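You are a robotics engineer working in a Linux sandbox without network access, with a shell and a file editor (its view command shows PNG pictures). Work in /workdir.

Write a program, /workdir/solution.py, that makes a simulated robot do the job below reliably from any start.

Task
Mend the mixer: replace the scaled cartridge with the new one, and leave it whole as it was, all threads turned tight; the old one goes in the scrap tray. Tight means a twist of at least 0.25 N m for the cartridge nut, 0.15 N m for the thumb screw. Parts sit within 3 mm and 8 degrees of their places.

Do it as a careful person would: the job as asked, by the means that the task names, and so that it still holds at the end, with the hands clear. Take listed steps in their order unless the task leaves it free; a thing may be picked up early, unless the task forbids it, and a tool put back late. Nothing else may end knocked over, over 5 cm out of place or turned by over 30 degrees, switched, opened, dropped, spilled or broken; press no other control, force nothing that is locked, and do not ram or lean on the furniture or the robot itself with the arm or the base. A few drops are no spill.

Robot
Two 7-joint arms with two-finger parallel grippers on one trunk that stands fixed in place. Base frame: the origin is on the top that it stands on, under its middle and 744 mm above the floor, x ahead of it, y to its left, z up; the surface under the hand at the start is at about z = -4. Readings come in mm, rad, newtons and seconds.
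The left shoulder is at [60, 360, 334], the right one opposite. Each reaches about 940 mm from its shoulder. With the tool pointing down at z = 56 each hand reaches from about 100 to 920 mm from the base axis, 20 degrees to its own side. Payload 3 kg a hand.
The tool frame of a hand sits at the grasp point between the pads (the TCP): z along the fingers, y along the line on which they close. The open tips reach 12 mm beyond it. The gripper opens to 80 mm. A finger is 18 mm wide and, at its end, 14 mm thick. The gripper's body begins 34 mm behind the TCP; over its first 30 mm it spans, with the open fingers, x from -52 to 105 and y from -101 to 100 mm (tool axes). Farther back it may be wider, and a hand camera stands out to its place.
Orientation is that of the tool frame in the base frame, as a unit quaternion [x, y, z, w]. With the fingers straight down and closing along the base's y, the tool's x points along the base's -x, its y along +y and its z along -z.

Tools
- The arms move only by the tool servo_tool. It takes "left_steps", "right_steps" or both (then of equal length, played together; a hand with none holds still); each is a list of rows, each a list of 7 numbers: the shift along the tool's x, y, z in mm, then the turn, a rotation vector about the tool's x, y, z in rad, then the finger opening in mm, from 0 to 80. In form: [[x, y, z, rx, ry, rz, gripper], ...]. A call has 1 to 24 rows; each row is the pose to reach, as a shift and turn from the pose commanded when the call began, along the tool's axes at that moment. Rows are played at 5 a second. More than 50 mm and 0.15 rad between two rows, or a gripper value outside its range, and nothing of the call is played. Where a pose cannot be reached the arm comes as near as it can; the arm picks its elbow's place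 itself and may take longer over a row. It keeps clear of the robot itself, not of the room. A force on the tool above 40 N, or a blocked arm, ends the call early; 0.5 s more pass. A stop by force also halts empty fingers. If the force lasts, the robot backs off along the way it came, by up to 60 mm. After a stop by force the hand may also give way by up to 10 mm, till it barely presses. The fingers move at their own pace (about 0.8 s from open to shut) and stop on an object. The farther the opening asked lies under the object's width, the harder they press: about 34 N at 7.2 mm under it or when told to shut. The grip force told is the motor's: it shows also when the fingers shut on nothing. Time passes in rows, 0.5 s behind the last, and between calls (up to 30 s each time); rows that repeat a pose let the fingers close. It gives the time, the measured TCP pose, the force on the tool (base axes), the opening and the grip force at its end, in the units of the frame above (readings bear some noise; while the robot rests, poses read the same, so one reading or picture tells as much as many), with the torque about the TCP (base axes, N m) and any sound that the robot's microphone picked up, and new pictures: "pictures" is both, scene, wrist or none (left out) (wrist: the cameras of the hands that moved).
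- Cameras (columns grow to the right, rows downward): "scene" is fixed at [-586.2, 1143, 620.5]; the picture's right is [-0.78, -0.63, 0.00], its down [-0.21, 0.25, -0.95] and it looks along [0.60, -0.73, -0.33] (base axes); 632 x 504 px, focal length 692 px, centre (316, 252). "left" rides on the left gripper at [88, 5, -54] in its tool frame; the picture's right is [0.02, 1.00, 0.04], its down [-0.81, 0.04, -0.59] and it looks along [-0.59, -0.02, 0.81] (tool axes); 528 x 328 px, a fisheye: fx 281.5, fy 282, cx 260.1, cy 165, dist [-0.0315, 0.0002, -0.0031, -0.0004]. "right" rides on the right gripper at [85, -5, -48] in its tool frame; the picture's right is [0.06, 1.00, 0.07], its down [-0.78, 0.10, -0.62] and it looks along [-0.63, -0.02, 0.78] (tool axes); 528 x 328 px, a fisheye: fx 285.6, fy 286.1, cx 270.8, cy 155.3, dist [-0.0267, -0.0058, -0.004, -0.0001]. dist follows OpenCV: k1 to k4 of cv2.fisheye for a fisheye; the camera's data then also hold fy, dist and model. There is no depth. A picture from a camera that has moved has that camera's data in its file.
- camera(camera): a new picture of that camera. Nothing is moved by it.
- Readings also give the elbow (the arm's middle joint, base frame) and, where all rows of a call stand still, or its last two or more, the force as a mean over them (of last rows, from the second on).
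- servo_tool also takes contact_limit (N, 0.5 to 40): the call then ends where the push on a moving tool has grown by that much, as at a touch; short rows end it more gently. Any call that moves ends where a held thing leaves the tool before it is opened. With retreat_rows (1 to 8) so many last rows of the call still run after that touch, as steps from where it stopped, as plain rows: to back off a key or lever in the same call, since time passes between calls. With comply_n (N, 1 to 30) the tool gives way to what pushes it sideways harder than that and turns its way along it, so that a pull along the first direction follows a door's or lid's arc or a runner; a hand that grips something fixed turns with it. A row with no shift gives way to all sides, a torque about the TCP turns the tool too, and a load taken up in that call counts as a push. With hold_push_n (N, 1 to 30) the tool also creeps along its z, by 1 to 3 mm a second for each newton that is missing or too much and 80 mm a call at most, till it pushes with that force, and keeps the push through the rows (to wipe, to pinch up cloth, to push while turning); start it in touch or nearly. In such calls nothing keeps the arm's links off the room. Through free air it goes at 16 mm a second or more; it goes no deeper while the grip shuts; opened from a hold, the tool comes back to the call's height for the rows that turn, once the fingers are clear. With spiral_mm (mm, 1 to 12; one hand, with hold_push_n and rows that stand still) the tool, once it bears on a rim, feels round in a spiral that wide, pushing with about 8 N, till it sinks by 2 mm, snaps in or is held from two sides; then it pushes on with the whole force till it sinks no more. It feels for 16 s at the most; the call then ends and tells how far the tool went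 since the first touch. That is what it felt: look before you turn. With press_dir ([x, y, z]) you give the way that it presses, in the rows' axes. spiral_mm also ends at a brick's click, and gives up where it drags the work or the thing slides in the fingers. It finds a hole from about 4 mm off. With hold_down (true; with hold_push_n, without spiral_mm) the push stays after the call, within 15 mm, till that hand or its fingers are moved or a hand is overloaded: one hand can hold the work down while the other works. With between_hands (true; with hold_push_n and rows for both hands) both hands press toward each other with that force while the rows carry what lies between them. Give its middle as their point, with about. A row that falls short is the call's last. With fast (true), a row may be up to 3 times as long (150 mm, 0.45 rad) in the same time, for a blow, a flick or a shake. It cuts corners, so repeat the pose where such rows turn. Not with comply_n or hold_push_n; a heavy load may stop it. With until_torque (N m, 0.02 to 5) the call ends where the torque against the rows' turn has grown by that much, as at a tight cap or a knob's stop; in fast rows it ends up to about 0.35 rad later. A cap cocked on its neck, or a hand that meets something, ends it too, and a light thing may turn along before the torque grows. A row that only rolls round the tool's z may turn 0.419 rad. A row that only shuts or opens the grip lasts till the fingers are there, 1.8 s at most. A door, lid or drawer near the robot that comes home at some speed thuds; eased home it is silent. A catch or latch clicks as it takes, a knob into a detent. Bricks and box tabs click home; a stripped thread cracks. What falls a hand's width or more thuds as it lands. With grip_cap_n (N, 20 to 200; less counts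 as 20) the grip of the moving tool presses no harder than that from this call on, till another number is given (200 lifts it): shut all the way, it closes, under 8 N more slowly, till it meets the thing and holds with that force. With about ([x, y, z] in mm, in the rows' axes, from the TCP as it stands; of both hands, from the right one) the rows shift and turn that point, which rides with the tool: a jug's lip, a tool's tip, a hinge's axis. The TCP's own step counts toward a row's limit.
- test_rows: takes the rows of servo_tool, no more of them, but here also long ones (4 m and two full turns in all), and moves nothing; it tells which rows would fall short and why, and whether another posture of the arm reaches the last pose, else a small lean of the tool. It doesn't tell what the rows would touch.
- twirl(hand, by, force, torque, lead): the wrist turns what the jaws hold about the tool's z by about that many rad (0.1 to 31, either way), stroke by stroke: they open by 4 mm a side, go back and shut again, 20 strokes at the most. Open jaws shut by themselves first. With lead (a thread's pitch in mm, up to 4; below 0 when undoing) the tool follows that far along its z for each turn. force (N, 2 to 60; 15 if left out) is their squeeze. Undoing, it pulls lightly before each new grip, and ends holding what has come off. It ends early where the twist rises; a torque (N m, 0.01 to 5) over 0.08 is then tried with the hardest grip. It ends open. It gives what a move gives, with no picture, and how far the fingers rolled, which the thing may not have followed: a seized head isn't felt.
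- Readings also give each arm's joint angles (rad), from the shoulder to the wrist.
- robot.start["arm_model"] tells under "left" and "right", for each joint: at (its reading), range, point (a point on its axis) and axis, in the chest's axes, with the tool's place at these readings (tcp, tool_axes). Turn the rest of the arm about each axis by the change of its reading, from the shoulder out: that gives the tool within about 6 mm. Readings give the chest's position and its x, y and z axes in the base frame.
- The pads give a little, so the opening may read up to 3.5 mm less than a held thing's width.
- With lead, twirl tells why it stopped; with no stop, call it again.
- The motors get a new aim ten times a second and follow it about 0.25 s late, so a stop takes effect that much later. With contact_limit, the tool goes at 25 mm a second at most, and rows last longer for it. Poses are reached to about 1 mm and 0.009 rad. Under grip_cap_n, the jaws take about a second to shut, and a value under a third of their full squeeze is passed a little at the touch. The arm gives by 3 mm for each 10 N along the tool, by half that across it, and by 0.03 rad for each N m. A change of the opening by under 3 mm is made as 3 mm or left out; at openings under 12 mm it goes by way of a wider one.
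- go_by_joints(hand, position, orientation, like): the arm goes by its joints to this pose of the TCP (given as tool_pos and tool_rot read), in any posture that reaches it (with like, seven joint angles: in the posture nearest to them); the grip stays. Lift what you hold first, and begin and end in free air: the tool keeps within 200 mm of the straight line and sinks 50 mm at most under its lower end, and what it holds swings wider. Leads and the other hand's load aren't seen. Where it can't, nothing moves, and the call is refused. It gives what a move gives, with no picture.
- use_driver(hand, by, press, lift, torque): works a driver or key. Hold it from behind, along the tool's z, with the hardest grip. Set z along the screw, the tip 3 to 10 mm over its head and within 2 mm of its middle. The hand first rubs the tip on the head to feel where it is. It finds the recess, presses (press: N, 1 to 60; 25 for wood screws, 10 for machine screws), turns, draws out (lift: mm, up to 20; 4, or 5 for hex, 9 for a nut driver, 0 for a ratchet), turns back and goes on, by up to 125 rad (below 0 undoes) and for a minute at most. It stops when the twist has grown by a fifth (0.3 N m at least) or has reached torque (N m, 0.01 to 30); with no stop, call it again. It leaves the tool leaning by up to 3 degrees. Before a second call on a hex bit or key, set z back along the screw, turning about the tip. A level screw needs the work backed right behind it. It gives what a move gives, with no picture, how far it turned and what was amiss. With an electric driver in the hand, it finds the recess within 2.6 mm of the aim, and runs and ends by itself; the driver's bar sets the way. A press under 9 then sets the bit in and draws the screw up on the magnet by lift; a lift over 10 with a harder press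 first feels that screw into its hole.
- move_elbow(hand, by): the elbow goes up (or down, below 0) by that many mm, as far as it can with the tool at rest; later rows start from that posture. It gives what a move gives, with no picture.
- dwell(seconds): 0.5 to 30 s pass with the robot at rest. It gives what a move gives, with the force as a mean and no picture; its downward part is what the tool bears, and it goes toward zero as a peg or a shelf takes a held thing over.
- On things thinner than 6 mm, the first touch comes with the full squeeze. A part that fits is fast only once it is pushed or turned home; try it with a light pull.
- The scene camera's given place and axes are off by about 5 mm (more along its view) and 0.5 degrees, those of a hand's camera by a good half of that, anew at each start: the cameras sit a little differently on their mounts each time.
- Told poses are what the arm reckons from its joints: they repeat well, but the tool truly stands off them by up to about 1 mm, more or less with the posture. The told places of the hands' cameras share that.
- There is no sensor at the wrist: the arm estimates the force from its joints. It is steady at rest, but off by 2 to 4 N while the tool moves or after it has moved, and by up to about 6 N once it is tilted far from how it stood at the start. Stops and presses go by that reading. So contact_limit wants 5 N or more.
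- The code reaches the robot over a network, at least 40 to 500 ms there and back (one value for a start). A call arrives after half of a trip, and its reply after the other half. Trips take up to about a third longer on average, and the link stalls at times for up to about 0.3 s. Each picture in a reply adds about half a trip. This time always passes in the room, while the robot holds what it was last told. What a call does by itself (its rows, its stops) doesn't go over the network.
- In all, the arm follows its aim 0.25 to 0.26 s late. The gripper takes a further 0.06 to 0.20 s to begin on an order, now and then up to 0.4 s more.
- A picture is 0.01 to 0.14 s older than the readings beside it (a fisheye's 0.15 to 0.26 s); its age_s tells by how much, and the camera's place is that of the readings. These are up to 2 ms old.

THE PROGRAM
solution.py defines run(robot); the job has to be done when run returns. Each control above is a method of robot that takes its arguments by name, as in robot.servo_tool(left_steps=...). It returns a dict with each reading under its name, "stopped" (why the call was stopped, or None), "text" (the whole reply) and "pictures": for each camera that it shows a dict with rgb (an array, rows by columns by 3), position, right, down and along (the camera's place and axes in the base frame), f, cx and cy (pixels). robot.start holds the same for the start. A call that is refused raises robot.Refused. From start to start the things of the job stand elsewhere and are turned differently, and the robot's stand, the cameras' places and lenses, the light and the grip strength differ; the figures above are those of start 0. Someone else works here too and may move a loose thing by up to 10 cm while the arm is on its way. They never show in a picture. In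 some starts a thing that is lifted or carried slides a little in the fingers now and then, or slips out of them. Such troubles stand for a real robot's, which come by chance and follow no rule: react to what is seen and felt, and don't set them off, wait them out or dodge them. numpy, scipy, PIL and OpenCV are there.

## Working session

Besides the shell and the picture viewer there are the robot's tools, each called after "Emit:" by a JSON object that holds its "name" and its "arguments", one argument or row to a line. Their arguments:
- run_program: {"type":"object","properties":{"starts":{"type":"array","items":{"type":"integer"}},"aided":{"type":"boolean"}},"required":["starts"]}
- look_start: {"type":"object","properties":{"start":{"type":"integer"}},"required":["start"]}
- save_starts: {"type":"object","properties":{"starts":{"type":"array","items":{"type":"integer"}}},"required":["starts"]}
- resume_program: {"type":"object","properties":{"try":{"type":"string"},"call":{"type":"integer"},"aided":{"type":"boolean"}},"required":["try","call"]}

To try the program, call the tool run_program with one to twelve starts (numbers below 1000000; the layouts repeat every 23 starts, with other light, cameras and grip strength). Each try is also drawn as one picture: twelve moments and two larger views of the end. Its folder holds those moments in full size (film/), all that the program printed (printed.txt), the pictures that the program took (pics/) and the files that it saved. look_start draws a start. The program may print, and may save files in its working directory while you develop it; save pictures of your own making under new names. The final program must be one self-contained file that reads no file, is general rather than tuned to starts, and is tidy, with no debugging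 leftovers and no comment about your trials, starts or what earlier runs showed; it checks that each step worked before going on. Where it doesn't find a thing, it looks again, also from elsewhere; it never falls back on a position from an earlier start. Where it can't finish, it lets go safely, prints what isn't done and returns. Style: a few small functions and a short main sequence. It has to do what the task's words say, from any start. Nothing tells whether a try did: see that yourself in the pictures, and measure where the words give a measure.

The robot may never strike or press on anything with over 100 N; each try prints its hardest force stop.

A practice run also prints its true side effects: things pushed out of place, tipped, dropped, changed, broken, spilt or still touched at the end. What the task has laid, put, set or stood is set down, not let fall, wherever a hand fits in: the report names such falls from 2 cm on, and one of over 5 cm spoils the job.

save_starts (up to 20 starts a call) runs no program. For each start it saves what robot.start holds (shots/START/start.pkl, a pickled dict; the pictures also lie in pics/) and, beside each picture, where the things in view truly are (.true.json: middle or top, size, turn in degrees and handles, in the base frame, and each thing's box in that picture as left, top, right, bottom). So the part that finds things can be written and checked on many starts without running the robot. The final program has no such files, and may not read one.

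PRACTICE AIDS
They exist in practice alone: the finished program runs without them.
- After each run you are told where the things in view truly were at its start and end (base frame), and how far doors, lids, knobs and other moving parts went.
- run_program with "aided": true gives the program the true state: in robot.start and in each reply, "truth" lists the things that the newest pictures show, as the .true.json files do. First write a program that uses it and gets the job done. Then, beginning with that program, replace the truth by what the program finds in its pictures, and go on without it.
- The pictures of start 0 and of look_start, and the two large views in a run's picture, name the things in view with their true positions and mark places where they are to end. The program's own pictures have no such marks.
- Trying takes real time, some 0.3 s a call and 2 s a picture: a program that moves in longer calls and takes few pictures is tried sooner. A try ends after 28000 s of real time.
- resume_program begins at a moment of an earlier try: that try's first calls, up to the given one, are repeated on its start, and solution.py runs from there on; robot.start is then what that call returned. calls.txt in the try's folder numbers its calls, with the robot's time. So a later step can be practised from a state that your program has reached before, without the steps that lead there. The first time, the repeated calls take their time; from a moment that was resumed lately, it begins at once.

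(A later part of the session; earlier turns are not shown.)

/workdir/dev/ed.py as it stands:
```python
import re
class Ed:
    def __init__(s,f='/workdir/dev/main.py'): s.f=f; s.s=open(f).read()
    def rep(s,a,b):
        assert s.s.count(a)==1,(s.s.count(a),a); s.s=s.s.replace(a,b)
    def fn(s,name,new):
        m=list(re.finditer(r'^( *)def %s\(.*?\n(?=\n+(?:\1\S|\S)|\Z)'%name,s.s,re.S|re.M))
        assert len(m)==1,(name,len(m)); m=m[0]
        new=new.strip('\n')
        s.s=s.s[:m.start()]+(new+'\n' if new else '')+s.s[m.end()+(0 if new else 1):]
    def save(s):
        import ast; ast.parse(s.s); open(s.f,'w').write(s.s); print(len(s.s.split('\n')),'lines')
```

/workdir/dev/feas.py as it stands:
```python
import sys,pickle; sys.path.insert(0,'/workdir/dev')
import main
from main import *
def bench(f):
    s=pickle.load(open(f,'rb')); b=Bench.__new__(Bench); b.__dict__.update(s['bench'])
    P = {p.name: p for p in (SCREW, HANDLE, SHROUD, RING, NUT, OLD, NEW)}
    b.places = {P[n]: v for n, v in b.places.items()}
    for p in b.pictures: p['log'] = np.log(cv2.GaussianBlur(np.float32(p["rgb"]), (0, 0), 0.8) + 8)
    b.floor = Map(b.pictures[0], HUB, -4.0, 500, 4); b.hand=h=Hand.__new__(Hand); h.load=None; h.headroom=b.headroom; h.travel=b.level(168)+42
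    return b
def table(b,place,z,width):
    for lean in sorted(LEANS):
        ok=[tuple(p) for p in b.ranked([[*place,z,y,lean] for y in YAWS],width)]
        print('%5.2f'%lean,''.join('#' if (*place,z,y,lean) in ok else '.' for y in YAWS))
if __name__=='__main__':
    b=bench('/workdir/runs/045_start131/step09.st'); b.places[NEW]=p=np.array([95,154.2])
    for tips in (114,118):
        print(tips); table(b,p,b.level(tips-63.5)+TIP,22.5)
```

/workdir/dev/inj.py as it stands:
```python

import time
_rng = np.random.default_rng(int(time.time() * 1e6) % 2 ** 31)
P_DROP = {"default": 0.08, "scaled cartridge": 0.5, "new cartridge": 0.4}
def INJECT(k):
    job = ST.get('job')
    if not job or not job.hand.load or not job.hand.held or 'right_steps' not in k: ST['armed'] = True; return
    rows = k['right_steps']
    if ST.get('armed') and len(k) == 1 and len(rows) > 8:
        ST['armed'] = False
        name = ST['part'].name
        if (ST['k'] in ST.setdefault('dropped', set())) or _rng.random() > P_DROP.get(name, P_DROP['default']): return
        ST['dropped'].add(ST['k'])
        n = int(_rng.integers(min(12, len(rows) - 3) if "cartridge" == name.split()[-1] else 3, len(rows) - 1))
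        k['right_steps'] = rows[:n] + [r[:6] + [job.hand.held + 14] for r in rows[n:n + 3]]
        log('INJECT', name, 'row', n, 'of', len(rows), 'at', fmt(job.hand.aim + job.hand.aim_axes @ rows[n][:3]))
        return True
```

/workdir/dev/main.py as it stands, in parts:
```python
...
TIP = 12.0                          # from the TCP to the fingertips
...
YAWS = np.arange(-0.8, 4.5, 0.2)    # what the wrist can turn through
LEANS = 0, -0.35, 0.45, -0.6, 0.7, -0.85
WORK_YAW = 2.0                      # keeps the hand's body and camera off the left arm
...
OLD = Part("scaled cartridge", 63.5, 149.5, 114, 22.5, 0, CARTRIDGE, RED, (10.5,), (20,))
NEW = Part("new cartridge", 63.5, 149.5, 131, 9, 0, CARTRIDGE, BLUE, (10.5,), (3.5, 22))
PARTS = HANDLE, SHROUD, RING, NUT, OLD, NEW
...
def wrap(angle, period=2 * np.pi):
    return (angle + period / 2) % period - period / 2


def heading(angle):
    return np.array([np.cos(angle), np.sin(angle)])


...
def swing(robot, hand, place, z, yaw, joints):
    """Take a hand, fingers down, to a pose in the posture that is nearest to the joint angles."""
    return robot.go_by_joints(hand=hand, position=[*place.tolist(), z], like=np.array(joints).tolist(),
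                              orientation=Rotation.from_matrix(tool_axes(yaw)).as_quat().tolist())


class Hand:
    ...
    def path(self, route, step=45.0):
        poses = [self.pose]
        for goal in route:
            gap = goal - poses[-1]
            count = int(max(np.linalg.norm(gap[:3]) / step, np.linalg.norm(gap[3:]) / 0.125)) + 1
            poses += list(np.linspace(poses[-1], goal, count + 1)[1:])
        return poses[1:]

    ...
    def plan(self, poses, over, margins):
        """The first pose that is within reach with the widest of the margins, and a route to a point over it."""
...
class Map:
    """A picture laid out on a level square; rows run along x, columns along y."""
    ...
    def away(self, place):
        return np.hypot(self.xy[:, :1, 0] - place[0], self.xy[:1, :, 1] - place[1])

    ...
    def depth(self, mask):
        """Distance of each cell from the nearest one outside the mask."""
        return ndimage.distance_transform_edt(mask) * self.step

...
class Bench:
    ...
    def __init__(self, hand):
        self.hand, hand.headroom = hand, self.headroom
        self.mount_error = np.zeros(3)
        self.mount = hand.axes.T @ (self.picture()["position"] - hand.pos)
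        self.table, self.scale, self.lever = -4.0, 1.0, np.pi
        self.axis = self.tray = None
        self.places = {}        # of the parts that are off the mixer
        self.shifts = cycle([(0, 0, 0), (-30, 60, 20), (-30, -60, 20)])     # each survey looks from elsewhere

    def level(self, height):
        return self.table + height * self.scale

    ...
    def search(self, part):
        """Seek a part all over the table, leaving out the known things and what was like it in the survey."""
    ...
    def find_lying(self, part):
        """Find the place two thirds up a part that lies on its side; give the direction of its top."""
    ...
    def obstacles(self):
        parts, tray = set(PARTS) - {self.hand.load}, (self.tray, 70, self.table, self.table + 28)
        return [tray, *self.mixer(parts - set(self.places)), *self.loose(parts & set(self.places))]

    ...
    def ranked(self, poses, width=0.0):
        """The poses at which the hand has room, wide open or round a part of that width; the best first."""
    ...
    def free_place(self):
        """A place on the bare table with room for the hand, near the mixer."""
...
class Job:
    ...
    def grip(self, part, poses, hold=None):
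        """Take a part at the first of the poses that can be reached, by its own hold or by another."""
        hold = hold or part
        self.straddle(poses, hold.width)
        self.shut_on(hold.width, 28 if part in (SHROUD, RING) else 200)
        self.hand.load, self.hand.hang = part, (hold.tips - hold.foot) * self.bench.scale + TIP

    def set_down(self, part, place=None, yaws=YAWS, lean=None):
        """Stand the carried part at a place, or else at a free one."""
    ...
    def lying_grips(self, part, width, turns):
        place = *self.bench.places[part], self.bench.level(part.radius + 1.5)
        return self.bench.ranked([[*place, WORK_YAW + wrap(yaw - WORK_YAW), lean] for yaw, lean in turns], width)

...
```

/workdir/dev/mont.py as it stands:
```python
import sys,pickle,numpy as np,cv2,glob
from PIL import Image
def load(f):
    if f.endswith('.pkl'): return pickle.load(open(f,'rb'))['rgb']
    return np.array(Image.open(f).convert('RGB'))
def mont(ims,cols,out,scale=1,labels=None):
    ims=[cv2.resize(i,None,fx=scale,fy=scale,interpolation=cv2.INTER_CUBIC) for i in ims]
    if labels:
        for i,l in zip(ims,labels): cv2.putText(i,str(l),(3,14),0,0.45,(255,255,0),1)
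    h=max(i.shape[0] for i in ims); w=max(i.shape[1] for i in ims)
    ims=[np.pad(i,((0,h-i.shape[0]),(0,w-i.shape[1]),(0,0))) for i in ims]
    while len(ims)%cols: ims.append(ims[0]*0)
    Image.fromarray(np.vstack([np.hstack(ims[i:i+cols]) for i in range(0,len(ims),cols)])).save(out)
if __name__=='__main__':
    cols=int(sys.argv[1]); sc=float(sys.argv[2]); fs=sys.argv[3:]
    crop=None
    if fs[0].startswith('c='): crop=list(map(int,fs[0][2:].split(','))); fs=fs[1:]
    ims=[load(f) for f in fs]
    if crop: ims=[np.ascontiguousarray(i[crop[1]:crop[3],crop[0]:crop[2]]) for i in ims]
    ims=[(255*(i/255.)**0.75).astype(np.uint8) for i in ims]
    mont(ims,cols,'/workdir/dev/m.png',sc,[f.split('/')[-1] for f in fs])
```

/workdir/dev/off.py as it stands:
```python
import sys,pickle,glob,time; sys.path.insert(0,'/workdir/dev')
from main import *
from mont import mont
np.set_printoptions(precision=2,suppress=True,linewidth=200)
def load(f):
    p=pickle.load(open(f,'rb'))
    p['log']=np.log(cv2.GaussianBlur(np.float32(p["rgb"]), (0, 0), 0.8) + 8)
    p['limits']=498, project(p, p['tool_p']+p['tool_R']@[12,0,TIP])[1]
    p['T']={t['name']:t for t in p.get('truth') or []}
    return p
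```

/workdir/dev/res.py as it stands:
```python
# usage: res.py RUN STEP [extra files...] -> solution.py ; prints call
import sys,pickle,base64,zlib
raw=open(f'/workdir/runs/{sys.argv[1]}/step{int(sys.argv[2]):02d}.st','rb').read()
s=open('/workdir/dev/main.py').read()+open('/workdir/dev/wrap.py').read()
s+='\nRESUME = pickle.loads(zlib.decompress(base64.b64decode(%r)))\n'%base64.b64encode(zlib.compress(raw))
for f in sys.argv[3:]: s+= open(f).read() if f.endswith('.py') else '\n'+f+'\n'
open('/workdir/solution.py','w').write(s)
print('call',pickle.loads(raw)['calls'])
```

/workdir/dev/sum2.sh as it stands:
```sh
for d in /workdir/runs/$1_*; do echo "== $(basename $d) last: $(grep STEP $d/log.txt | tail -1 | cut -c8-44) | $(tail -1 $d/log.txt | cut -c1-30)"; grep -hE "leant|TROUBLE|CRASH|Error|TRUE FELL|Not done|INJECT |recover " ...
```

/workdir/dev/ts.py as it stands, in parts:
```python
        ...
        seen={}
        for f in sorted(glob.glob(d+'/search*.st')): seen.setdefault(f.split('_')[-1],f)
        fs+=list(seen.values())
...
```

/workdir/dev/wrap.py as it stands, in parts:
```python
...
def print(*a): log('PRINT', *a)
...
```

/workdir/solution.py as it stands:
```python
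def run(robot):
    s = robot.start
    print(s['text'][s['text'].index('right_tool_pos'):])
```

View /workdir/dev/m.png

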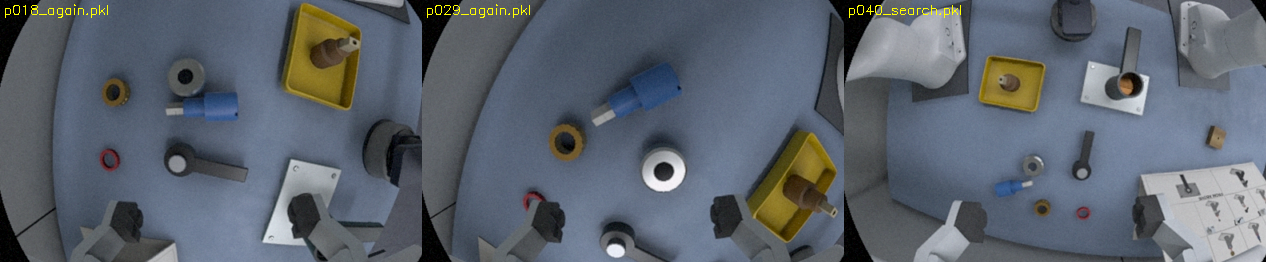

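```bash
cd /workdir; cat > /tmp/p.py <<'E'
import sys; sys.path.insert(0,'/workdir/dev')
from ed import Ed
e=Ed()
e.fn('lay_in_the_open','''
    def lay_in_the_open(self, part, way):
        """Take a lying part by its sides, or else by its ends, and lay it with its top toward free room."""
        hand, bench = self.hand, self.bench
        back = max(2 / 3 * part.height - 22, 3) * bench.scale
        bench.places[part] = bench.places[part] - back * heading(way)
        for yaw, width in (way, 2 * part.radius), (way + np.pi / 2, part.height):
            poses = self.lying_grips(part, width, [(yaw + by, lean) for by in (0, np.pi) for lean in LEANS])
            if part in (OLD, NEW) or hand.plan(poses, 35, [1]):
                break
        self.grip(part, poses, replace(part, tips=part.foot + part.radius + 1.5 - TIP, width=width))
        place, (z, yaw) = bench.free_place(), hand.pose[2:4]
        roomy = bench.ranked([[*place + back * heading(to), z, to, 0.8] for to in YAWS], 2 * part.radius + 5)
        self.set_down(part, place, [WORK_YAW + wrap(yaw + pose[3] - way - WORK_YAW) for pose in roomy[:7]])
''')
e.save()
E
python3 /tmp/p.py; python3 dev/res.py 068_start306 9 LAST=9
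```

```text
895 lines
call 299
```

Emit:
{"name": "resume_program", "arguments": {
  "try": "072_start306",
  "call": 1682
}}

```text
start 306: the program ran to its end; ended at 689 s after 81 calls; force stops 0; side effects: none; picture: runs/073_start306/film.png
truly, at the start (base frame, mm): new cartridge middle [26.0, 201.0, 40.0], turned 26.0 degrees; mixer handle middle [132.0, 98.0, 150.0], turned -104.0 degrees; tap shroud middle [167.0, 90.0, 125.0], turned -104.0 degrees; thumb screw middle [167.0, 90.0, 160.0], turned 38.0 degrees; scrap top [145.0, -144.0, -2.0], turned -104.0 degrees; leaflet middle [483.0, 373.0, 135.0], turned -91.0 degrees; screw rest middle [293.0, 388.0, 5.0], turned 69.0 degrees
truly, at the end (base frame, mm): new cartridge middle [168.0, 90.0, 109.0], turned 77.0 degrees; limiter ring middle [472.0, 7.0, -1.0], turned -104.0 degrees; mixer handle middle [318.0, 12.0, 5.0], turned -103.0 degrees; tap shroud middle [340.0, -100.0, 7.0], turned -104.0 degrees; thumb screw middle [353.0, 4.0, 14.0], turned 135.0 degrees; scaled cartridge middle [146.0, -145.0, 44.0], turned -13.0 degrees; scrap top [145.0, -144.0, -2.0], turned -104.0 degrees; scrap tray middle [145.0, -144.0, 10.0], turned -104.0 degrees; screw rest middle [293.0, 388.0, 5.0], turned 69.0 degrees; leaflet middle [483.0, 373.0, 135.0], turned -91.0 degrees
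```

```bash
cd /workdir; grep -E "find_lying|TROUBLE|FELL found|lower|NOTE|END|unwind" runs/073_start306/log.txt | sed 's/  */ /g' | cut -c1-100 | head -24 | tr '\n' ';'
```

```text
 640 FELL found [378.0 -157.0]; 676 lower -> 0.57 ; 688 lower -> 0.50 ; 689 END;
```

```bash
cd /workdir; cp dev/main.py dev/main_v10.py; cat > dev/inj2.py <<'E'

P_DROP = {"default": 0.0, "scaled cartridge": 0.5, "new cartridge": 0.8, "shroud": 0.3, "cartridge nut": 0.3}
def tell(*a): pass
E
sed -i 's/min(12, len(rows) - 3) if "cartridge" == name.split()\[-1\] else 3/min(8, len(rows) - 3)/' dev/inj.py
cat dev/main.py dev/wrap.py dev/inj.py dev/inj2.py > solution.py
```

```text
(no output)
```

Emit:
{"name": "run_program", "arguments": {
  "starts": [312,313,314,315,316,317,318,319,320,321,322,329],
  "aided": true
}}

```text
start 312: the program ran to its end; ended at 1101 s after 864 calls; force stops 1, the hardest at 44 N; side effects: none; picture: runs/074_start312/film.png
truly, at the start (base frame, mm): new cartridge middle [132.0, 188.0, 37.0], turned 134.0 degrees; mixer handle middle [144.0, -2.0, 134.0], turned -96.0 degrees; tap shroud middle [176.0, -5.0, 112.0], turned -96.0 degrees; thumb screw middle [176.0, -5.0, 144.0], turned 103.0 degrees; scrap top [183.0, -233.0, 0.0], turned -105.0 degrees; leaflet middle [461.0, 359.0, 130.0], turned -90.0 degrees; scrap tray middle [183.0, -233.0, 11.0], turned -105.0 degrees
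truly, at the end (base frame, mm):

start 313: the program ran to its end; ended at 1038 s after 711 calls; force stops 1, the hardest at 53 N; side effects: none; picture: runs/074_start313/film.png
truly, at the start (base frame, mm): mixer handle middle [105.0, 117.0, 130.0], turned -104.0 degrees; tap shroud middle [135.0, 109.0, 109.0], turned -104.0 degrees; thumb screw middle [135.0, 109.0, 140.0], turned -162.0 degrees; scrap top [89.0, -146.0, -1.0], turned -104.0 degrees; leaflet middle [421.0, 411.0, 129.0], turned -111.0 degrees
truly, at the end (base frame, mm): mixer handle middle [105.0, 117.0, 131.0], turned -104.0 degrees; tap shroud middle [135.0, 109.0, 110.0], turned -103.0 degrees; thumb screw middle [135.0, 109.0, 139.0], turned 62.0 degrees; scaled cartridge middle [89.0, -151.0, 39.0], turned -34.0 degrees; scrap top [89.0, -146.0, -1.0], turned -104.0 degrees; scrap tray middle [89.0, -146.0, 11.0], turned -104.0 degrees

start 314: the program ran to its end; ended at 1398 s after 1277 calls; force stops 4, the hardest at 77 N; side effects: none; picture: runs/074_start314/film.png
truly, at the start (base frame, mm): new cartridge middle [236.0, 287.0, 37.0], turned -3.0 degrees; mixer handle middle [152.0, 108.0, 144.0], turned -92.0 degrees; tap shroud middle [187.0, 107.0, 120.0], turned -92.0 degrees; thumb screw middle [187.0, 107.0, 156.0], turned -86.0 degrees; scrap top [209.0, -114.0, -5.0], turned -79.0 degrees; leaflet middle [472.0, 389.0, 127.0], turned -104.0 degrees
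truly, at the end (base frame, mm): new cartridge middle [188.0, 107.0, 104.0], turned 89.0 degrees; mixer handle middle [152.0, 108.0, 145.0], turned -91.0 degrees; tap shroud middle [187.0, 107.0, 120.0], turned -93.0 degrees; thumb screw middle [187.0, 107.0, 155.0], turned 72.0 degrees; scaled cartridge middle [280.0, 28.0, 10.0], turned 55.0 degrees; scrap top [219.0, -144.0, -5.0], turned -94.0 degrees; scrap tray middle [219.0, -144.0, 6.0], turned -94.0 degrees; screw rest middle [164.0, 433.0, 2.0], turned -81.0 degrees; leaflet middle [538.0, 344.0, 127.0], turned -84.0 degrees

start 315: the program ran to its end; ended at 1850 s after 1264 calls; force stops 0; side effects: mt old was dropped, not set down; picture: runs/074_start315/film.png
truly, at the start (base frame, mm): new cartridge middle [96.0, 155.0, 37.0], turned 40.0 degrees; mixer handle middle [142.0, 102.0, 146.0], turned -104.0 degrees; tap shroud middle [177.0, 93.0, 122.0], turned -104.0 degrees; thumb screw middle [177.0, 93.0, 159.0], turned -84.0 degrees; scrap top [126.0, -152.0, -5.0], turned -124.0 degrees; leaflet middle [524.0, 403.0, 121.0], turned -108.0 degrees
truly, at the end (base frame, mm): new cartridge middle [177.0, 94.0, 106.0], turned -105.0 degrees; limiter ring middle [178.0, 94.0, 126.0], turned -103.0 degrees; mixer handle middle [338.0, 90.0, 2.0], turned -105.0 degrees; cartridge nut middle [177.0, 93.0, 111.0], turned -78.0 degrees; tap shroud middle [176.0, -26.0, 16.0], turned 13.0 degrees; thumb screw middle [374.0, 81.0, 11.0], turned 12.0 degrees; scaled cartridge middle [137.0, -53.0, 9.0], turned -106.0 degrees; scrap top [126.0, -154.0, -5.0], turned -124.0 degrees; scrap tray middle [126.0, -154.0, 5.0], turned -124.0 degrees; screw rest middle [217.0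, 347.0, 2.0], turned -65.0 degrees

start 316: the program ran to its end; ended at 930 s after 925 calls; force stops 0; side effects: none; picture: runs/074_start316/film.png
truly, at the start (base frame, mm): new cartridge middle [96.0, 170.0, 32.0], turned -23.0 degrees; mixer handle middle [155.0, 62.0, 128.0], turned -101.0 degrees; tap shroud middle [186.0, 57.0, 106.0], turned -101.0 degrees; thumb screw middle [186.0, 57.0, 138.0], turned 66.0 degrees; scrap top [173.0, -145.0, -5.0], turned -103.0 degrees; leaflet middle [507.0, 351.0, 129.0], turned -102.0 degrees; screw rest middle [282.0, 376.0, 15.0], turned -174.0 degrees
truly, at the end (base frame, mm): new cartridge middle [187.0, 57.0, 92.0], turned 79.0 degrees; limiter ring middle [441.0, -71.0, -4.0], turned -100.0 degrees; mixer handle middle [342.0, 10.0, 1.0], turned -101.0 degrees; cartridge nut middle [251.0, -70.0, 0.0], turned 58.0 degrees; tap shroud middle [336.0, -92.0, 3.0], turned -101.0 degrees; thumb screw middle [374.0, 4.0, 9.0], turned 37.0 degrees; scaled cartridge middle [234.0, -24.0, 8.0], turned -60.0 degrees; scrap top [172.0, -146.0, -5.0], turned -103.0 degrees; scrap tray middle [172.0, -146.0, 6.0], turned -103.0 degrees; leaflet middle [507.0, 351.0, 129.0], turned -102.0 degrees; screw rest middle [282.0, 376.0, 15.0], turned -174.0 degrees

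start 317: the program ran to its end; ended at 1683 s after 1303 calls; force stops 2, the hardest at 64 N; side effects: none; picture: runs/074_start317/film.png
truly, at the start (base frame, mm): new cartridge middle [287.0, 307.0, 32.0], turned 17.0 degrees; mixer handle middle [136.0, 147.0, 131.0], turned -100.0 degrees; tap shroud middle [168.0, 141.0, 108.0], turned -100.0 degrees; thumb screw middle [168.0, 141.0, 140.0], turned 60.0 degrees; scrap top [162.0, -74.0, -6.0], turned -85.0 degrees; leaflet middle [517.0, 324.0, 127.0], turned -94.0 degrees; screw rest middle [246.0, 452.0, 0.0], turned -149.0 degrees
truly, at the end (base frame, mm): new cartridge middle [168.0, 142.0, 94.0], turned -100.0 degrees; mixer handle middle [136.0, 148.0, 131.0], turned -101.0 degrees; tap shroud middle [168.0, 142.0, 110.0], turned -77.0 degrees; thumb screw middle [168.0, 141.0, 140.0], turned 46.0 degrees; scaled cartridge middle [166.0, -76.0, 36.0], turned 25.0 degrees; scrap top [162.0, -74.0, -6.0], turned -85.0 degrees; scrap tray middle [162.0, -74.0, 5.0], turned -85.0 degrees

start 318: the program ran to its end; ended at 1942 s after 2054 calls; force stops 1, the hardest at 40 N; side effects: mt old was dropped, not set down; picture: runs/074_start318/film.png
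truly, at the start (base frame, mm): new cartridge middle [200.0, 229.0, 36.0], turned -17.0 degrees; mixer handle middle [142.0, 129.0, 132.0], turned -104.0 degrees; tap shroud middle [172.0, 121.0, 110.0], turned -104.0 degrees; thumb screw middle [172.0, 121.0, 142.0], turned 155.0 degrees; scrap top [148.0, -117.0, -1.0], turned -96.0 degrees; leaflet middle [546.0, 356.0, 135.0], turned -115.0 degrees; screw rest middle [237.0, 449.0, 5.0], turned -126.0 degrees
truly, at the end (base frame, mm): new cartridge middle [173.0, 121.0, 96.0], turned 76.0 degrees; mixer handle middle [142.0, 130.0, 133.0], turned -105.0 degrees; tap shroud middle [173.0, 121.0, 112.0], turned -180.0 degrees; thumb screw middle [172.0, 121.0, 141.0], turned -73.0 degrees; scaled cartridge middle [45.0, 47.0, 11.0], turned 31.0 degrees; scrap top [148.0, -117.0, -1.0], turned -96.0 degrees; scrap tray middle [148.0, -117.0, 11.0], turned -96.0 degrees

start 319: the program ran to its end; ended at 2385 s after 1448 calls; force stops 2, the hardest at 81 N; side effects: none; picture: runs/074_start319/film.png
truly, at the start (base frame, mm): new cartridge middle [244.0, 287.0, 40.0], turned -7.0 degrees; mixer handle middle [113.0, 187.0, 139.0], turned -86.0 degrees; tap shroud middle [146.0, 190.0, 117.0], turned -86.0 degrees; thumb screw middle [146.0, 190.0, 149.0], turned -167.0 degrees; scrap top [190.0, -47.0, 2.0], turned -95.0 degrees; leaflet middle [334.0, 594.0, 123.0], turned -88.0 degrees
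truly, at the end (base frame, mm): new cartridge middle [145.0, 190.0, 102.0], turned -86.0 degrees; mixer handle middle [113.0, 187.0, 140.0], turned -86.0 degrees; tap shroud middle [146.0, 189.0, 118.0], turned 159.0 degrees; thumb screw middle [146.0, 190.0, 149.0], turned 117.0 degrees; scaled cartridge middle [284.0, 144.0, 15.0], turned 86.0 degrees; scrap top [190.0, -47.0, 2.0], turned -95.0 degrees; scrap tray middle [190.0, -47.0, 13.0], turned -95.0 degrees; screw rest middle [133.0, 458.0, 7.0], turned 44.0 degrees

start 320: the program ran to its end; ended at 1305 s after 1016 calls; force stops 0; side effects: none; picture: runs/074_start320/film.png
truly, at the start (base frame, mm): new cartridge middle [194.0, 188.0, 34.0], turned 58.0 degrees; mixer handle middle [100.0, 149.0, 130.0], turned -86.0 degrees; tap shroud middle [131.0, 151.0, 108.0], turned -86.0 degrees; thumb screw middle [131.0, 151.0, 138.0], turned -86.0 degrees; scrap top [174.0, -83.0, -2.0], turned -83.0 degrees; leaflet middle [320.0, 477.0, 127.0], turned -89.0 degrees
truly, at the end (base frame, mm): new cartridge middle [131.0, 151.0, 94.0], turned 95.0 degrees; mixer handle middle [100.0, 149.0, 130.0], turned -85.0 degrees; tap shroud middle [132.0, 151.0, 109.0], turned -80.0 degrees; thumb screw middle [131.0, 151.0, 138.0], turned 72.0 degrees; scaled cartridge middle [171.0, -82.0, 38.0], turned -30.0 degrees; scrap top [174.0, -83.0, -2.0], turned -83.0 degrees; scrap tray middle [174.0, -83.0, 9.0], turned -83.0 degrees

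start 321: the program ran to its end; ended at 720 s after 653 calls; force stops 0; side effects: none; picture: runs/074_start321/film.png
truly, at the start (base frame, mm): new cartridge middle [269.0, 258.0, 42.0], turned 175.0 degrees; mixer handle middle [143.0, 209.0, 146.0], turned -98.0 degrees; tap shroud middle [177.0, 204.0, 122.0], turned -98.0 degrees; thumb screw middle [177.0, 204.0, 155.0], turned -98.0 degrees; scrap top [165.0, -36.0, 3.0], turned -100.0 degrees; leaflet middle [430.0, 586.0, 122.0], turned -85.0 degrees; screw rest middle [177.0, 508.0, 9.0], turned -58.0 degrees
truly, at the end (base frame, mm): new cartridge middle [398.0, 224.0, 17.0], turned 156.0 degrees; limiter ring middle [435.0, 189.0, 3.0], turned -102.0 degrees; mixer handle middle [327.0, 113.0, 9.0], turned -98.0 degrees; cartridge nut middle [404.0, 16.0, 9.0], turned -7.0 degrees; tap shroud middle [313.0, 31.0, 11.0], turned -97.0 degrees; thumb screw middle [361.0, 108.0, 18.0], turned -127.0 degrees; scaled cartridge middle [165.0, -37.0, 46.0], turned 4.0 degrees; scrap top [165.0, -36.0, 3.0], turned -100.0 degrees; scrap tray middle [165.0, -36.0, 13.0], turned -100.0 degrees; screw rest middle [177.0, 508.0, 9.0], turned -58.0 degrees; leaflet middle [430.0, 586.0, 122.0], turned -85.0 degrees

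start 322: the program ran to its end; ended at 815 s after 588 calls; force stops 0; side effects: none; picture: runs/074_start322/film.png
truly, at the start (base frame, mm): new cartridge middle [28.0, 95.0, 38.0], turned 131.0 degrees; mixer handle middle [108.0, 166.0, 138.0], turned -93.0 degrees; tap shroud middle [140.0, 164.0, 115.0], turned -93.0 degrees; thumb screw middle [140.0, 164.0, 147.0], turned -93.0 degrees; leaflet middle [363.0, 435.0, 120.0], turned -80.0 degrees
truly, at the end (base frame, mm): new cartridge middle [126.0, -56.0, 17.0], turned 152.0 degrees; limiter ring middle [424.0, 96.0, 0.0], turned -94.0 degrees; mixer handle middle [292.0, 75.0, 6.0], turned -93.0 degrees; cartridge nut middle [424.0, -33.0, 5.0], turned -132.0 degrees; tap shroud middle [320.0, -28.0, 8.0], turned -97.0 degrees; thumb screw middle [324.0, 73.0, 15.0], turned -123.0 degrees; scaled cartridge middle [167.0, -82.0, 42.0], turned 17.0 degrees; scrap top [162.0, -64.0, 0.0], turned -108.0 degrees; scrap tray middle [162.0, -64.0, 12.0], turned -108.0 degrees; screw rest middle [201.0, 397.0, 6.0], turned -104.0 degrees

start 329: the program ran to its end; ended at 1006 s after 2252 calls; force stops 0; side effects: mt old was dropped, not set down; picture: runs/074_start329/film.png
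truly, at the start (base frame, mm): new cartridge middle [26.0, 201.0, 40.0], turned 26.0 degrees; mixer handle middle [132.0, 98.0, 150.0], turned -104.0 degrees; tap shroud middle [167.0, 90.0, 125.0], turned -104.0 degrees; thumb screw middle [167.0, 90.0, 160.0], turned 38.0 degrees; scrap top [145.0, -144.0, -2.0], turned -104.0 degrees; leaflet middle [483.0, 373.0, 135.0], turned -91.0 degrees; screw rest middle [293.0, 388.0, 5.0], turned 69.0 degrees
truly, at the end (base frame, mm): new cartridge middle [80.0, 145.0, 13.0], turned 78.0 degrees; limiter ring middle [464.0, 13.0, -1.0], turned -92.0 degrees; mixer handle middle [313.0, 13.0, 2.0], turned -104.0 degrees; cartridge nut middle [251.0, 19.0, 9.0], turned -17.0 degrees; tap shroud middle [340.0, -100.0, 7.0], turned -104.0 degrees; thumb screw middle [345.0, 5.0, 18.0], turned 130.0 degrees; scaled cartridge middle [151.0, -32.0, 13.0], turned -126.0 degrees; scrap top [145.0, -144.0, -2.0], turned -104.0 degrees; scrap tray middle [145.0, -144.0, 10.0], turned -104.0 degrees; screw rest middle [293.0, 388.0, 5.0], turned 69.0 degrees; leaflet middle [483.0, 373.0, 135.0], turned -91.0 degrees
```

```bash
cd /workdir; W=90 N=9 bash dev/sum2.sh 074 | sed 's/INJECT/I/; s/row .* at//; s/yaw [-0-9.]* //'
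```

```text
== 074_start312 last: STEP 14 withdraw shroud call 862 |  1101  END
 299 I cartridge nut  [408.0 -200.0 44.2]
 305 approach SLIP [408.2 -201.2 35.0 2.00 0.00] open 0.0  <cartridge nut>
 342  = cartridge nut [399.0, -210.0, 5.0] tilt 0 [-4.0, 14.0]
 628 I shroud  [205.6 -22.1 171.1]
 634 approach SLIP [175.8 -5.30 170.8 2.00 0.00] open 0.0  <shroud>
 674  = shroud [281.0, -91.0, 8.0] tilt 180 [-4.0, 19.0]
 754 NOTE ['the right forearm leant on something, up to 16 N']
 756 NOTE ['the right forearm leant on something, up to 45 N']
 756 approach stopped in row 2 (right hand): the arm was blocked (forearm on something out <shroud>
== 074_start313 last: STEP 16 scrap scaled cartridge call 7 |  1038  END
 370 I scaled cartridge  [111.4 -28.0 91.6]
 376 approach SLIP [109.1 -45.4 97.0 2.96 -0.65] open 0.0  <scaled cartridge>
 422  = scaled cartridge [106.0, -28.0, 35.0] tilt 0 [-5.0, 75.0]
 512 I new cartridge  [464.0 60.0 79.3]
 518 approach SLIP [464.0 59.1 69.3 1.99 0.00] open 12.9  <new cartridge>
 562  = new cartridge [462.0, 64.0, 35.0] tilt 0 [-5.0, 75.0]
 799 feel stopped in  53 N (t <limiter ring>
== 074_start314 last: STEP 17 withdraw scaled cartridge cal |  1398  END
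 339 I scaled cartridge  [194.8 33.4 186.7]
 343 approach SLIP [197.5 7.9 128.0 2.40 -0.55] open 0.0  <scaled cartridge>
 386  = scaled cartridge [271.0, -46.0, 10.0] tilt 90 [-12.0, 32.0]
 448 approach no way to reach it [292.0 14.9 153.2 1.20 0.50] open 52.8  <scaled cartridge>
 512 approach no way to reach it [277.1 20.2 153.2 1.60 0.50] open 52.8  <scaled cartridge>
 576 approach no way to reach it [277.1 11.2 153.2 1.60 0.50] open 52.8  <scaled cartridge>
 682 I new cartridge  [528.0 52.0 82.8]
 686 approach SLIP [454.3 113.1 95.4 2.04 0.01] open 0.0  <new cartridge>
 728  = new cartridge [411.0, 88.0, 37.0] tilt 0 [-8.0, 82.0]
== 074_start315 last: STEP 14 withdraw shroud call 1262 |  1849  END
 418 I scaled cartridge  [164.5 31.7 177.6]
 424 approach SLIP [156.7 -2.90 137.9 2.60 -0.65] open 0.0  <scaled cartridge>
 479  = scaled cartridge [137.0, -54.0, 10.0] tilt 90 [-11.0, 31.0]
 566 approach no way to reach it [163.3 -24.2 160.0 0.40 0.50] open 53.8  <scaled cartridge>
 653 approach no way to reach it [170.8 -25.7 160.0 0.40 0.50] open 53.8  <scaled cartridge>
 740 approach no way to reach it [185.8 -25.7 160.0 0.40 0.50] open 53.8  <scaled cartridge>
 826 approach no way to reach it [169.3 -25.7 160.0 0.40 0.50] open 53.8  <scaled cartridge>
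 850 I new cartridge  [174.0 61.8 190.5]
 856 approach SLIP [213.1 14.9 150.7 1.60 -0.00] open 0.0  <new cartridge>
== 074_start316 last: STEP 11 withdraw cartridge nut call 9 |   930  END
 360 I scaled cartridge  [179.1 -61.0 93.2]
 364 approach SLIP [178.3 -69.6 94.0 3.15 -0.65] open 0.0  <scaled cartridge>
 410  = scaled cartridge [253.0, -53.0, 8.0] tilt 90 [-13.0, 29.0]
 476 approach no way to reach it [266.8 -19.2 130.9 0.80 0.50] open 49.0  <scaled cartridge>
 540 approach no way to reach it [269.8 -22.2 130.9 0.80 0.50] open 49.0  <scaled cartridge>
 603 approach no way to reach it [268.3 -19.2 130.9 0.80 0.50] open 49.0  <scaled cartridge>
 666 approach no way to reach it [271.3 -23.7 130.9 0.80 0.50] open 49.0  <scaled cartridge>
 685 I new cartridge  [141.2 113.0 184.8]
 691 approach SLIP [185.8 55.9 184.6 1.38 -0.00] open 0.0  <new cartridge>
== 074_start317 last: STEP 16 scrap scaled cartridge call 1 |  1682  END
 397 I scaled cartridge  [165.5 69.1 172.0]
 402 approach SLIP [165.4 32.8 93.3 2.20 -0.46] open 0.0  <scaled cartridge>
 450  = scaled cartridge [273.0, 50.0, 7.0] tilt 90 [-16.0, 30.0]
 652 I new cartridge  [250.3 258.3 93.0]
 658 approach SLIP [243.4 248.0 92.7 1.99 0.00] open 0.0  <new cartridge>
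 702  = new cartridge [260.0, 269.0, 32.0] tilt 0 [-10.0, 73.0]
 969 I shroud  [189.9 110.3 167.8]
 976 approach SLIP [167.0 141.8 167.4 2.00 0.00] open 0.0  <shroud>
 1020  = shroud [395.0, 287.0, 13.0] tilt 90 [-15.0, 41.0]
== 074_start318 last: STEP 17 withdraw scaled cartridge cal |  1942  END
 342 I scaled cartridge  [170.6 102.6 173.0]
 347 approach SLIP [168.2 66.2 176.6 2.77 -0.65] open 13.9  <scaled cartridge>
 390  = scaled cartridge [44.0, 47.0, 11.0] tilt 90 [-12.0, 34.0]
 460 approach no way to reach it [299.8 19.8 330.2 2.00 -0.00] open 49.0 row 8, 9, 10, 11, <scaled cartridge>
 534 approach no way to reach it [300.1 20.0 330.3 2.00 0.00] open 49.0 row 8, 9, 10, 11,  <scaled cartridge>
 607 approach no way to reach it [299.9 19.8 330.0 2.00 0.00] open 49.0 row 8, 9, 10, 11,  <scaled cartridge>
 682 approach no way to reach it [300.5 19.7 329.8 2.00 -0.00] open 49.0 row 8, 9, 10, 11, <scaled cartridge>
 713 I new cartridge  [195.1 212.2 139.1]
 717 approach SLIP [193.1 203.4 160.2 2.13 0.00] open 0.0  <new cartridge>
== 074_start319 last: STEP 17 withdraw scaled cartridge cal |  2385  END
 460 I cartridge nut  [327.0 96.0 67.8]
 466 approach SLIP [381.3 67.3 56.3 2.00 -0.00] open 0.0  <cartridge nut>
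 517  = cartridge nut [310.0, 41.0, 7.0] tilt 180 [-2.0, 16.0]
 540 I scaled cartridge  [160.0 109.9 163.9]
 546 approach SLIP [166.9 69.2 98.4 2.00 -0.26] open 0.0  <scaled cartridge>
 607  = scaled cartridge [256.0, 150.0, 15.0] tilt 90 [-9.0, 39.0]
 708 approach no way to reach it [298.6 111.1 144.6 -0.80 0.50] open 50.7  <scaled cartridge>
 810 approach no way to reach it [300.1 111.1 144.6 -0.80 0.50] open 50.7  <scaled cartridge>
 915 approach no way to reach it [291.1 111.1 144.6 -0.80 0.50] open 50.7  <scaled cartridge>
== 074_start320 last: STEP 16 scrap scaled cartridge call 1 |  1304  END
 210 approach SLIP [294.1 102.8 64.3 2.73 -0.00] open 0.0  <handle>
 248  = handle [277.0, 75.0, 3.0] tilt 0 [-6.0, 12.0]
 248  = thumb screw [304.0, 92.0, 11.0] tilt 0 [-1.0, 24.0]
 262 I shroud  [299.9 15.4 37.2]
 269 approach SLIP [324.5 -4.20 37.3 1.60 -0.00] open 0.0  <shroud>
 310  = shroud [297.0, 18.0, 5.0] tilt 0 [-6.0, 16.0]
 436 I scaled cartridge  [147.9 54.0 126.3]
 441 approach SLIP [151.9 26.9 94.8 2.52 -0.47] open 0.0  <scaled cartridge>
 488  = scaled cartridge [88.0, 24.0, 10.0] tilt 90 [-8.0, 29.0]
== 074_start321 last: STEP 10 withdraw new cartridge call 6 |   720  END
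 214 I shroud  [324.0 12.0 43.0]
 221 approach SLIP [323.9 11.8 35.4 2.01 -0.01] open 0.0  <shroud>
 262  = shroud [313.0, 31.0, 11.0] tilt 0 [-1.0, 23.0]
 437 I new cartridge  [225.9 232.9 204.2]
 443 approach SLIP [199.5 217.7 203.6 1.42 0.00] open 0.0  <new cartridge>
 483  = new cartridge [398.0, 224.0, 17.0] tilt 90 [-8.0, 41.0]
 548 approach no way to reach it [345.2 193.4 155.3 3.20 0.50] open 51.0 row 13, 14, 15, 1 <new cartridge>
 604 approach no way to reach it [345.2 191.9 155.3 3.20 0.50] open 51.0 row 13, 14, 15, 1 <new cartridge>
 720 PRINT Not done: refit new cartridge, refit cartridge nut, tighten cartridge nut, refi
== 074_start322 last: STEP 10 withdraw new cartridge call 5 |   814  END
 479 approach no way to reach it [299.7 20.3 330.3 2.00 0.00] open 24.4 row 10, 11, 12, 13 <new cartridge>
 533 I new cartridge  [175.1 -3.69 133.4]
 539 approach SLIP [201.0 -21.1 150.3 4.08 0.00] open 0.0  <new cartridge>
 593  = new cartridge [126.0, -56.0, 17.0] tilt 90 [-3.0, 38.0]
 666 approach no way to reach it [188.0 -19.6 138.2 0.40 0.50] open 49.9  <new cartridge>
 810 approach no way to reach it [188.0 -18.1 138.2 0.40 0.50] open 49.9  <new cartridge>
 814 PRINT Not done: refit new cartridge, refit cartridge nut, tighten cartridge nut, refi
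== 074_start329 last: STEP 10 withdraw new cartridge call 2 |  1006  END
 304 I cartridge nut  [271.1 20.0 53.6]
 309 approach SLIP [340.2 -26.2 67.9 2.00 0.00] open 0.0  <cartridge nut>
 345  = cartridge nut [251.0, 19.0, 9.0] tilt 16 [-8.0, 26.0]
 365 I scaled cartridge  [159.6 11.4 180.8]
 369 approach SLIP [155.8 -27.9 102.0 2.60 -0.65] open 0.0  <scaled cartridge>
 412  = scaled cartridge [151.0, -32.0, 13.0] tilt 90 [-8.0, 33.0]
 470 approach no way to reach it [229.2 -30.3 161.0 0.40 0.50] open 53.0  <scaled cartridge>
 527 approach no way to reach it [226.2 -28.8 161.0 0.40 0.50] open 53.0  <scaled cartridge>
 585 approach no way to reach it [227.7 -28.8 161.0 0.40 0.50] open 53.0  <scaled cartridge>
```

```bash
cd /workdir; cat > /tmp/l.py <<'E'
import sys,re; sys.path.insert(0,'/workdir/dev')
from off import *
from feas import bench
P={p.name:p for p in PARTS}
def cases(pat):
  for d in sorted(glob.glob('/workdir/runs/'+pat)):
    seen=set()
    for f in sorted(glob.glob(d+'/search*.st')):
        m=re.search(r'search(\d+)_(.*)\.st',f); n=int(m[1]); part=P[m[2].replace('-',' ')]
        fs=glob.glob(d+'/p%03d_again.pkl'%(n+8))
        if part in seen or not fs: continue
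        p=load(fs[0]); t=next((t for k,t in p['T'].items() if part.name in k),None)
        if not t or t['tilt']<30: continue
        seen.add(part); b=bench(f); p['position']=p['position']+p['tool_R']@p['mount_error']
        b.look=lambda *a,p=p:p; b.places[part]=p['position'][:2]
        yield d,b,p,part,t
if __name__=='__main__':
  ims=[];L=[]
  for d,b,p,part,t in cases(sys.argv[1]):
    way=b.find_lying(part); c=b.places[part]
    v=Map(p,c,b.level(18),120,1); im=(255*((np.exp(v.colour)-8).clip(0,255)/255)**.7).astype(np.uint8).copy()
    for at,r,_,_ in b.obstacles(): cv2.circle(im,tuple(int(x) for x in (at-c)[::-1]+120),int(r),(0,255,0),1)
    cv2.arrowedLine(im,(120,120),tuple(int(120+40*x) for x in heading(way)[::-1]),(255,0,0),1)
    ims.append(im); L.append(d[-3:]+' %d %d %.1f'%(*c,way))
  mont(ims,6,'/workdir/dev/m.png',0.9,L)
E
python3 /tmp/l.py '074_*'; for s in 314 317 319 313; do grep -B3 -E "TROUBLE.*passed its limit" runs/074_start$s/log.txt | grep -v "STOP\|^--" | sed 's/  */ /g; s/stopped in row.*limit at//; s/(the.*stop//' | cut -c1-120; echo; done
```

```text
 1347 recover scaled cartridge
 1360 find_tray -> [219.0 -145.0] 
 1371 TROUBLE in approach  40 N (t [196.7 107.0 171.4 3.00 -0.65] open 34.5 call 1252 
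 1371 recover scaled cartridge
 1383 find_tray -> [219.0 -145.0] 
 1395 TROUBLE in approach  53 N (t [194.3 106.7 171.5 3.00 -0.65] open 39.6 call 1274 

 1106 approach -> [336.8 284.6 131.5 3.20 0.50] tests 6
 1107 find_lying -> 5.18 
 1119 TROUBLE in approach  64 N (t [405.5 269.9 96.7 2.05 -0.41] open 60.6 call 802 
 1203 approach -> [336.8 286.1 131.5 3.20 0.50] tests 10
 1204 find_lying -> 5.03 
 1216 TROUBLE in approach  60 N (t [401.8 273.7 82.8 1.89 -0.42] open 60.6 call 914 

 2291 recover scaled cartridge
 2306 find_tray -> [189.0 -49.0] 
 2320 TROUBLE in approach  81 N (t [146.3 189.6 163.7 3.00 -0.26] open 37.7 call 1405 
 2320 recover scaled cartridge
 2334 find_tray -> [189.0 -49.0] 
 2349 TROUBLE in approach  65 N (t [147.4 189.3 163.4 3.00 -0.26] open 38.1 call 1424 

 790 lower -> -0.35 
 798 lower -> -0.12 
 799 TROUBLE in feel  53 N (t [135.7 109.3 128.5 2.00 0.00] open 24.6 call 563 
```

View /workdir/dev/m.png

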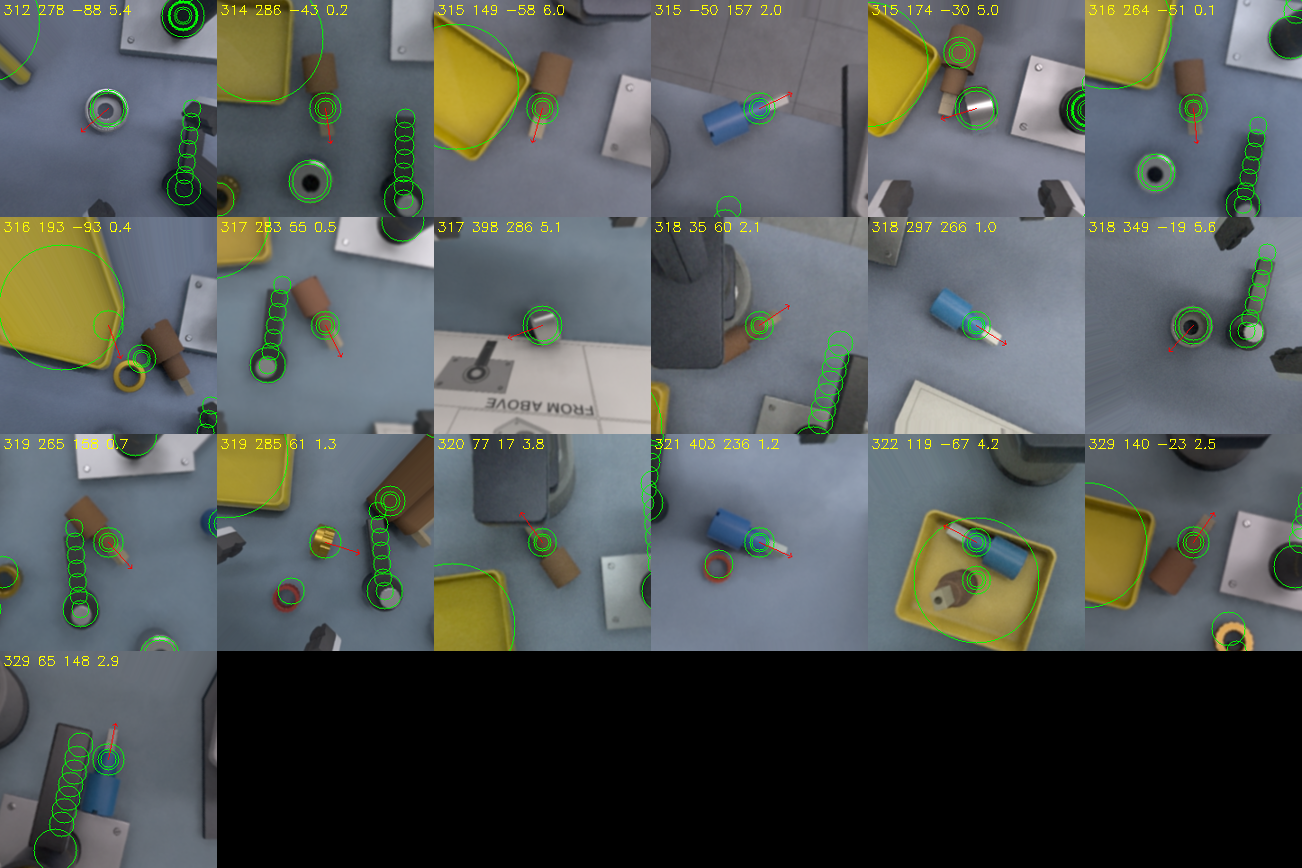

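```bash
cd /workdir; sed -n '/STEP 16/,$p' runs/074_start314/log.txt | grep -v "PRINT\|STOP\|ELBOW" | sed 's/  */ /g; s/stopped in row.*limit at//; s/(the.*stop//' | cut -c1-130 | head -24; cat > /tmp/t.py <<'E'
import sys,glob,pickle
last={}
for f in sorted(glob.glob('/workdir/runs/'+sys.argv[1]+'/p*.pkl')):
    for t in pickle.load(open(f,'rb')).get('truth') or []:
        if t['name'] in ('leaflet','scrap tray','screw rest'):
            c=t['centre'][:2]
            if t['name'] in last and max(abs(a-b) for a,b in zip(c,last[t['name']]))>2: print(f.split('/')[-2:],t['name'],last[t['name']],c)
            last[t['name']]=c
E
for d in runs/074_* runs/066_* runs/064_*; do python3 /tmp/t.py $(basename $d); done;  sed -n '/STEP 9/,/STEP 10/p' runs/074_start314/log.txt | head -8 | cut -c1-150
```

```text
 1150 STEP 16 scrap scaled cartridge call 1055
 1157 find_tray -> [219.0 -145.0] 
 1157 find scaled cartridge, [248.1 -49.6], 83.36
 1169 TRUE [271.0, -46.0, 10.0] yaw -83.0 tilt 90 err None
 1169 search scaled cartridge
 1195 FELL found [271.5 -35.5]
 1195 TRUE FELL scaled cartridge [271.0, -46.0, 10.0] yaw -83.0 tilt 90 [-12.0, 32.0]
 1195 find scaled cartridge, [271.5 -35.5], 83.36
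 1208 TRUE [271.0, -46.0, 10.0] yaw -83.0 tilt 90 err None
 1208 stand_up scaled cartridge
 1213 find_lying -> 0.16 
 1240 lower -> -0.14 
 1243 find scaled cartridge, [388.0 44.0], 83.36
 1243 unwind 
 1254 -> ([391.6 44.5], {}) 
 1254 TRUE [391.0, 44.0, 37.0] yaw -73.0 tilt 0 err [0.62 0.50]
 1272 unwind 
 1277 INJECT scaled cartridge row 9 of 11 at [291.7 2.45 82.8]
 1281 TROUBLE in approach the held thing left the tool [290.8 -2.10 82.4 2.58 -0.17] open 0.0 call 1174 
 1281 recover scaled cartridge
 1294 lower -> 18.58 
 1295 feel -> 18.58 
 1301 TROUBLE in straddle the fingers met something [187.6 107.7 168.8 1.99 -0.00] open 39.9 call 1187 
 1307 find_tray -> [219.0 -145.0] 
['074_start314', 'p010_search.pkl'] scrap tray [209.0, -114.0] [219.0, -144.0]
['074_start314', 'p061_search.pkl'] leaflet [472.0, 389.0] [538.0, 344.0]
['074_start317', 'p052_again.pkl'] leaflet [517.0, 324.0] [533.0, 326.0]
['074_start317', 'p063_again.pkl'] leaflet [533.0, 326.0] [540.0, 327.0]
['074_start317', 'p074_again.pkl'] leaflet [540.0, 327.0] [564.0, 332.0]
['074_start317', 'p087_handle.pkl'] leaflet [564.0, 332.0] [579.0, 334.0]
['066_start239', 'p009_new.pkl'] leaflet [420.0, 367.0] [422.0, 376.0]
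['066_start239', 'p010_new.pkl'] leaflet [422.0, 376.0] [478.0, 355.0]
['064_start238', 'p013_search.pkl'] leaflet [489.0, 303.0] [495.0, 311.0]
  637  STEP 9 refit new cartridge call 547
  637    find new cartridge, [238.5 284.0], 83.36
  650     approach -> [273.2 242.2 254.6 -0.80 0.50] tests 49
  651      -> ([236.1 287.6], {}) 
  651      TRUE [236.0, 287.0, 37.0] yaw -3.0 tilt 0 err [0.12 0.62]
  651    bar_angle -> 3.09 
  678      approach -> [236.1 287.6 57.8 2.00 0.00] tests 125
  682      INJECT new cartridge row 14 of 17 at [528.0 52.0 82.8]
```

```bash
cd /workdir; for d in runs/052_* runs/055_* runs/056_* runs/062_* runs/067_*; do python3 /tmp/t.py $(basename $d); done; grep -c . runs/074_start314/log.txt; head -3 runs/074_start314/log.txt; head -7 runs/074_start314/calls.txt | tr '\n' ';'; cat > /tmp/b.py <<'E'
import sys,re; sys.path.insert(0,'/workdir/dev')
from off import *
from feas import bench
ims=[];L=[]
for d in sorted(glob.glob('/workdir/runs/068_*')+glob.glob('/workdir/runs/074_*'))[:23]:
    b=bench(d+'/step09.st'); f=b.floor
    big=f.depth(f.depth(~b.bare&(f.xy[...,0]>b.axis[0]+60)&(f.away(b.tray)>100))<50)<50
    im=np.dstack([b.bare*120+big*200,b.bare*120,b.bare*120]).astype(np.uint8).copy()
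    px=lambda p:tuple(int(x) for x in ((p-f.xy[0,0])/4)[::-1])
    for p,q in b.places.items(): cv2.circle(im,px(q),4,(0,100,255) if p is NEW else (255,255,0),-1)
    cv2.circle(im,px(b.axis),6,(255,255,255),-1); cv2.circle(im,px(b.free_place()),4,(0,255,0),-1)
    ims.append(im[40:235,50:][::-1,::-1].copy()); L.append(d[-3:])
mont(ims,6,'/workdir/dev/m.png',1.05,L)
E
python3 /tmp/b.py
```

```text
['055_start236', 'p011_new.pkl'] leaflet [442.0, 346.0] [470.0, 328.0]
['055_start236', 'p023_shroud.pkl'] leaflet [470.0, 328.0] [440.0, 368.0]
['056_start130', 'p012_ring.pkl'] leaflet [472.0, 389.0] [479.0, 383.0]
['067_start239', 'p010_new.pkl'] leaflet [420.0, 367.0] [421.0, 374.0]
['067_start239', 'p011_new.pkl'] leaflet [421.0, 374.0] [480.0, 349.0]
216
    8  STEP 1 measure thumb screw call 5
   51    lower -> 16.40 
   52   touch -> -7.60 
1 1.3 s go_by_joints;2 3.3 s go_by_joints;3 5.2 s go_by_joints;4 7.7 s go_by_joints;5 7.8 s camera;6 7.9 s test_rows;7 10.3 s servo_tool;
```

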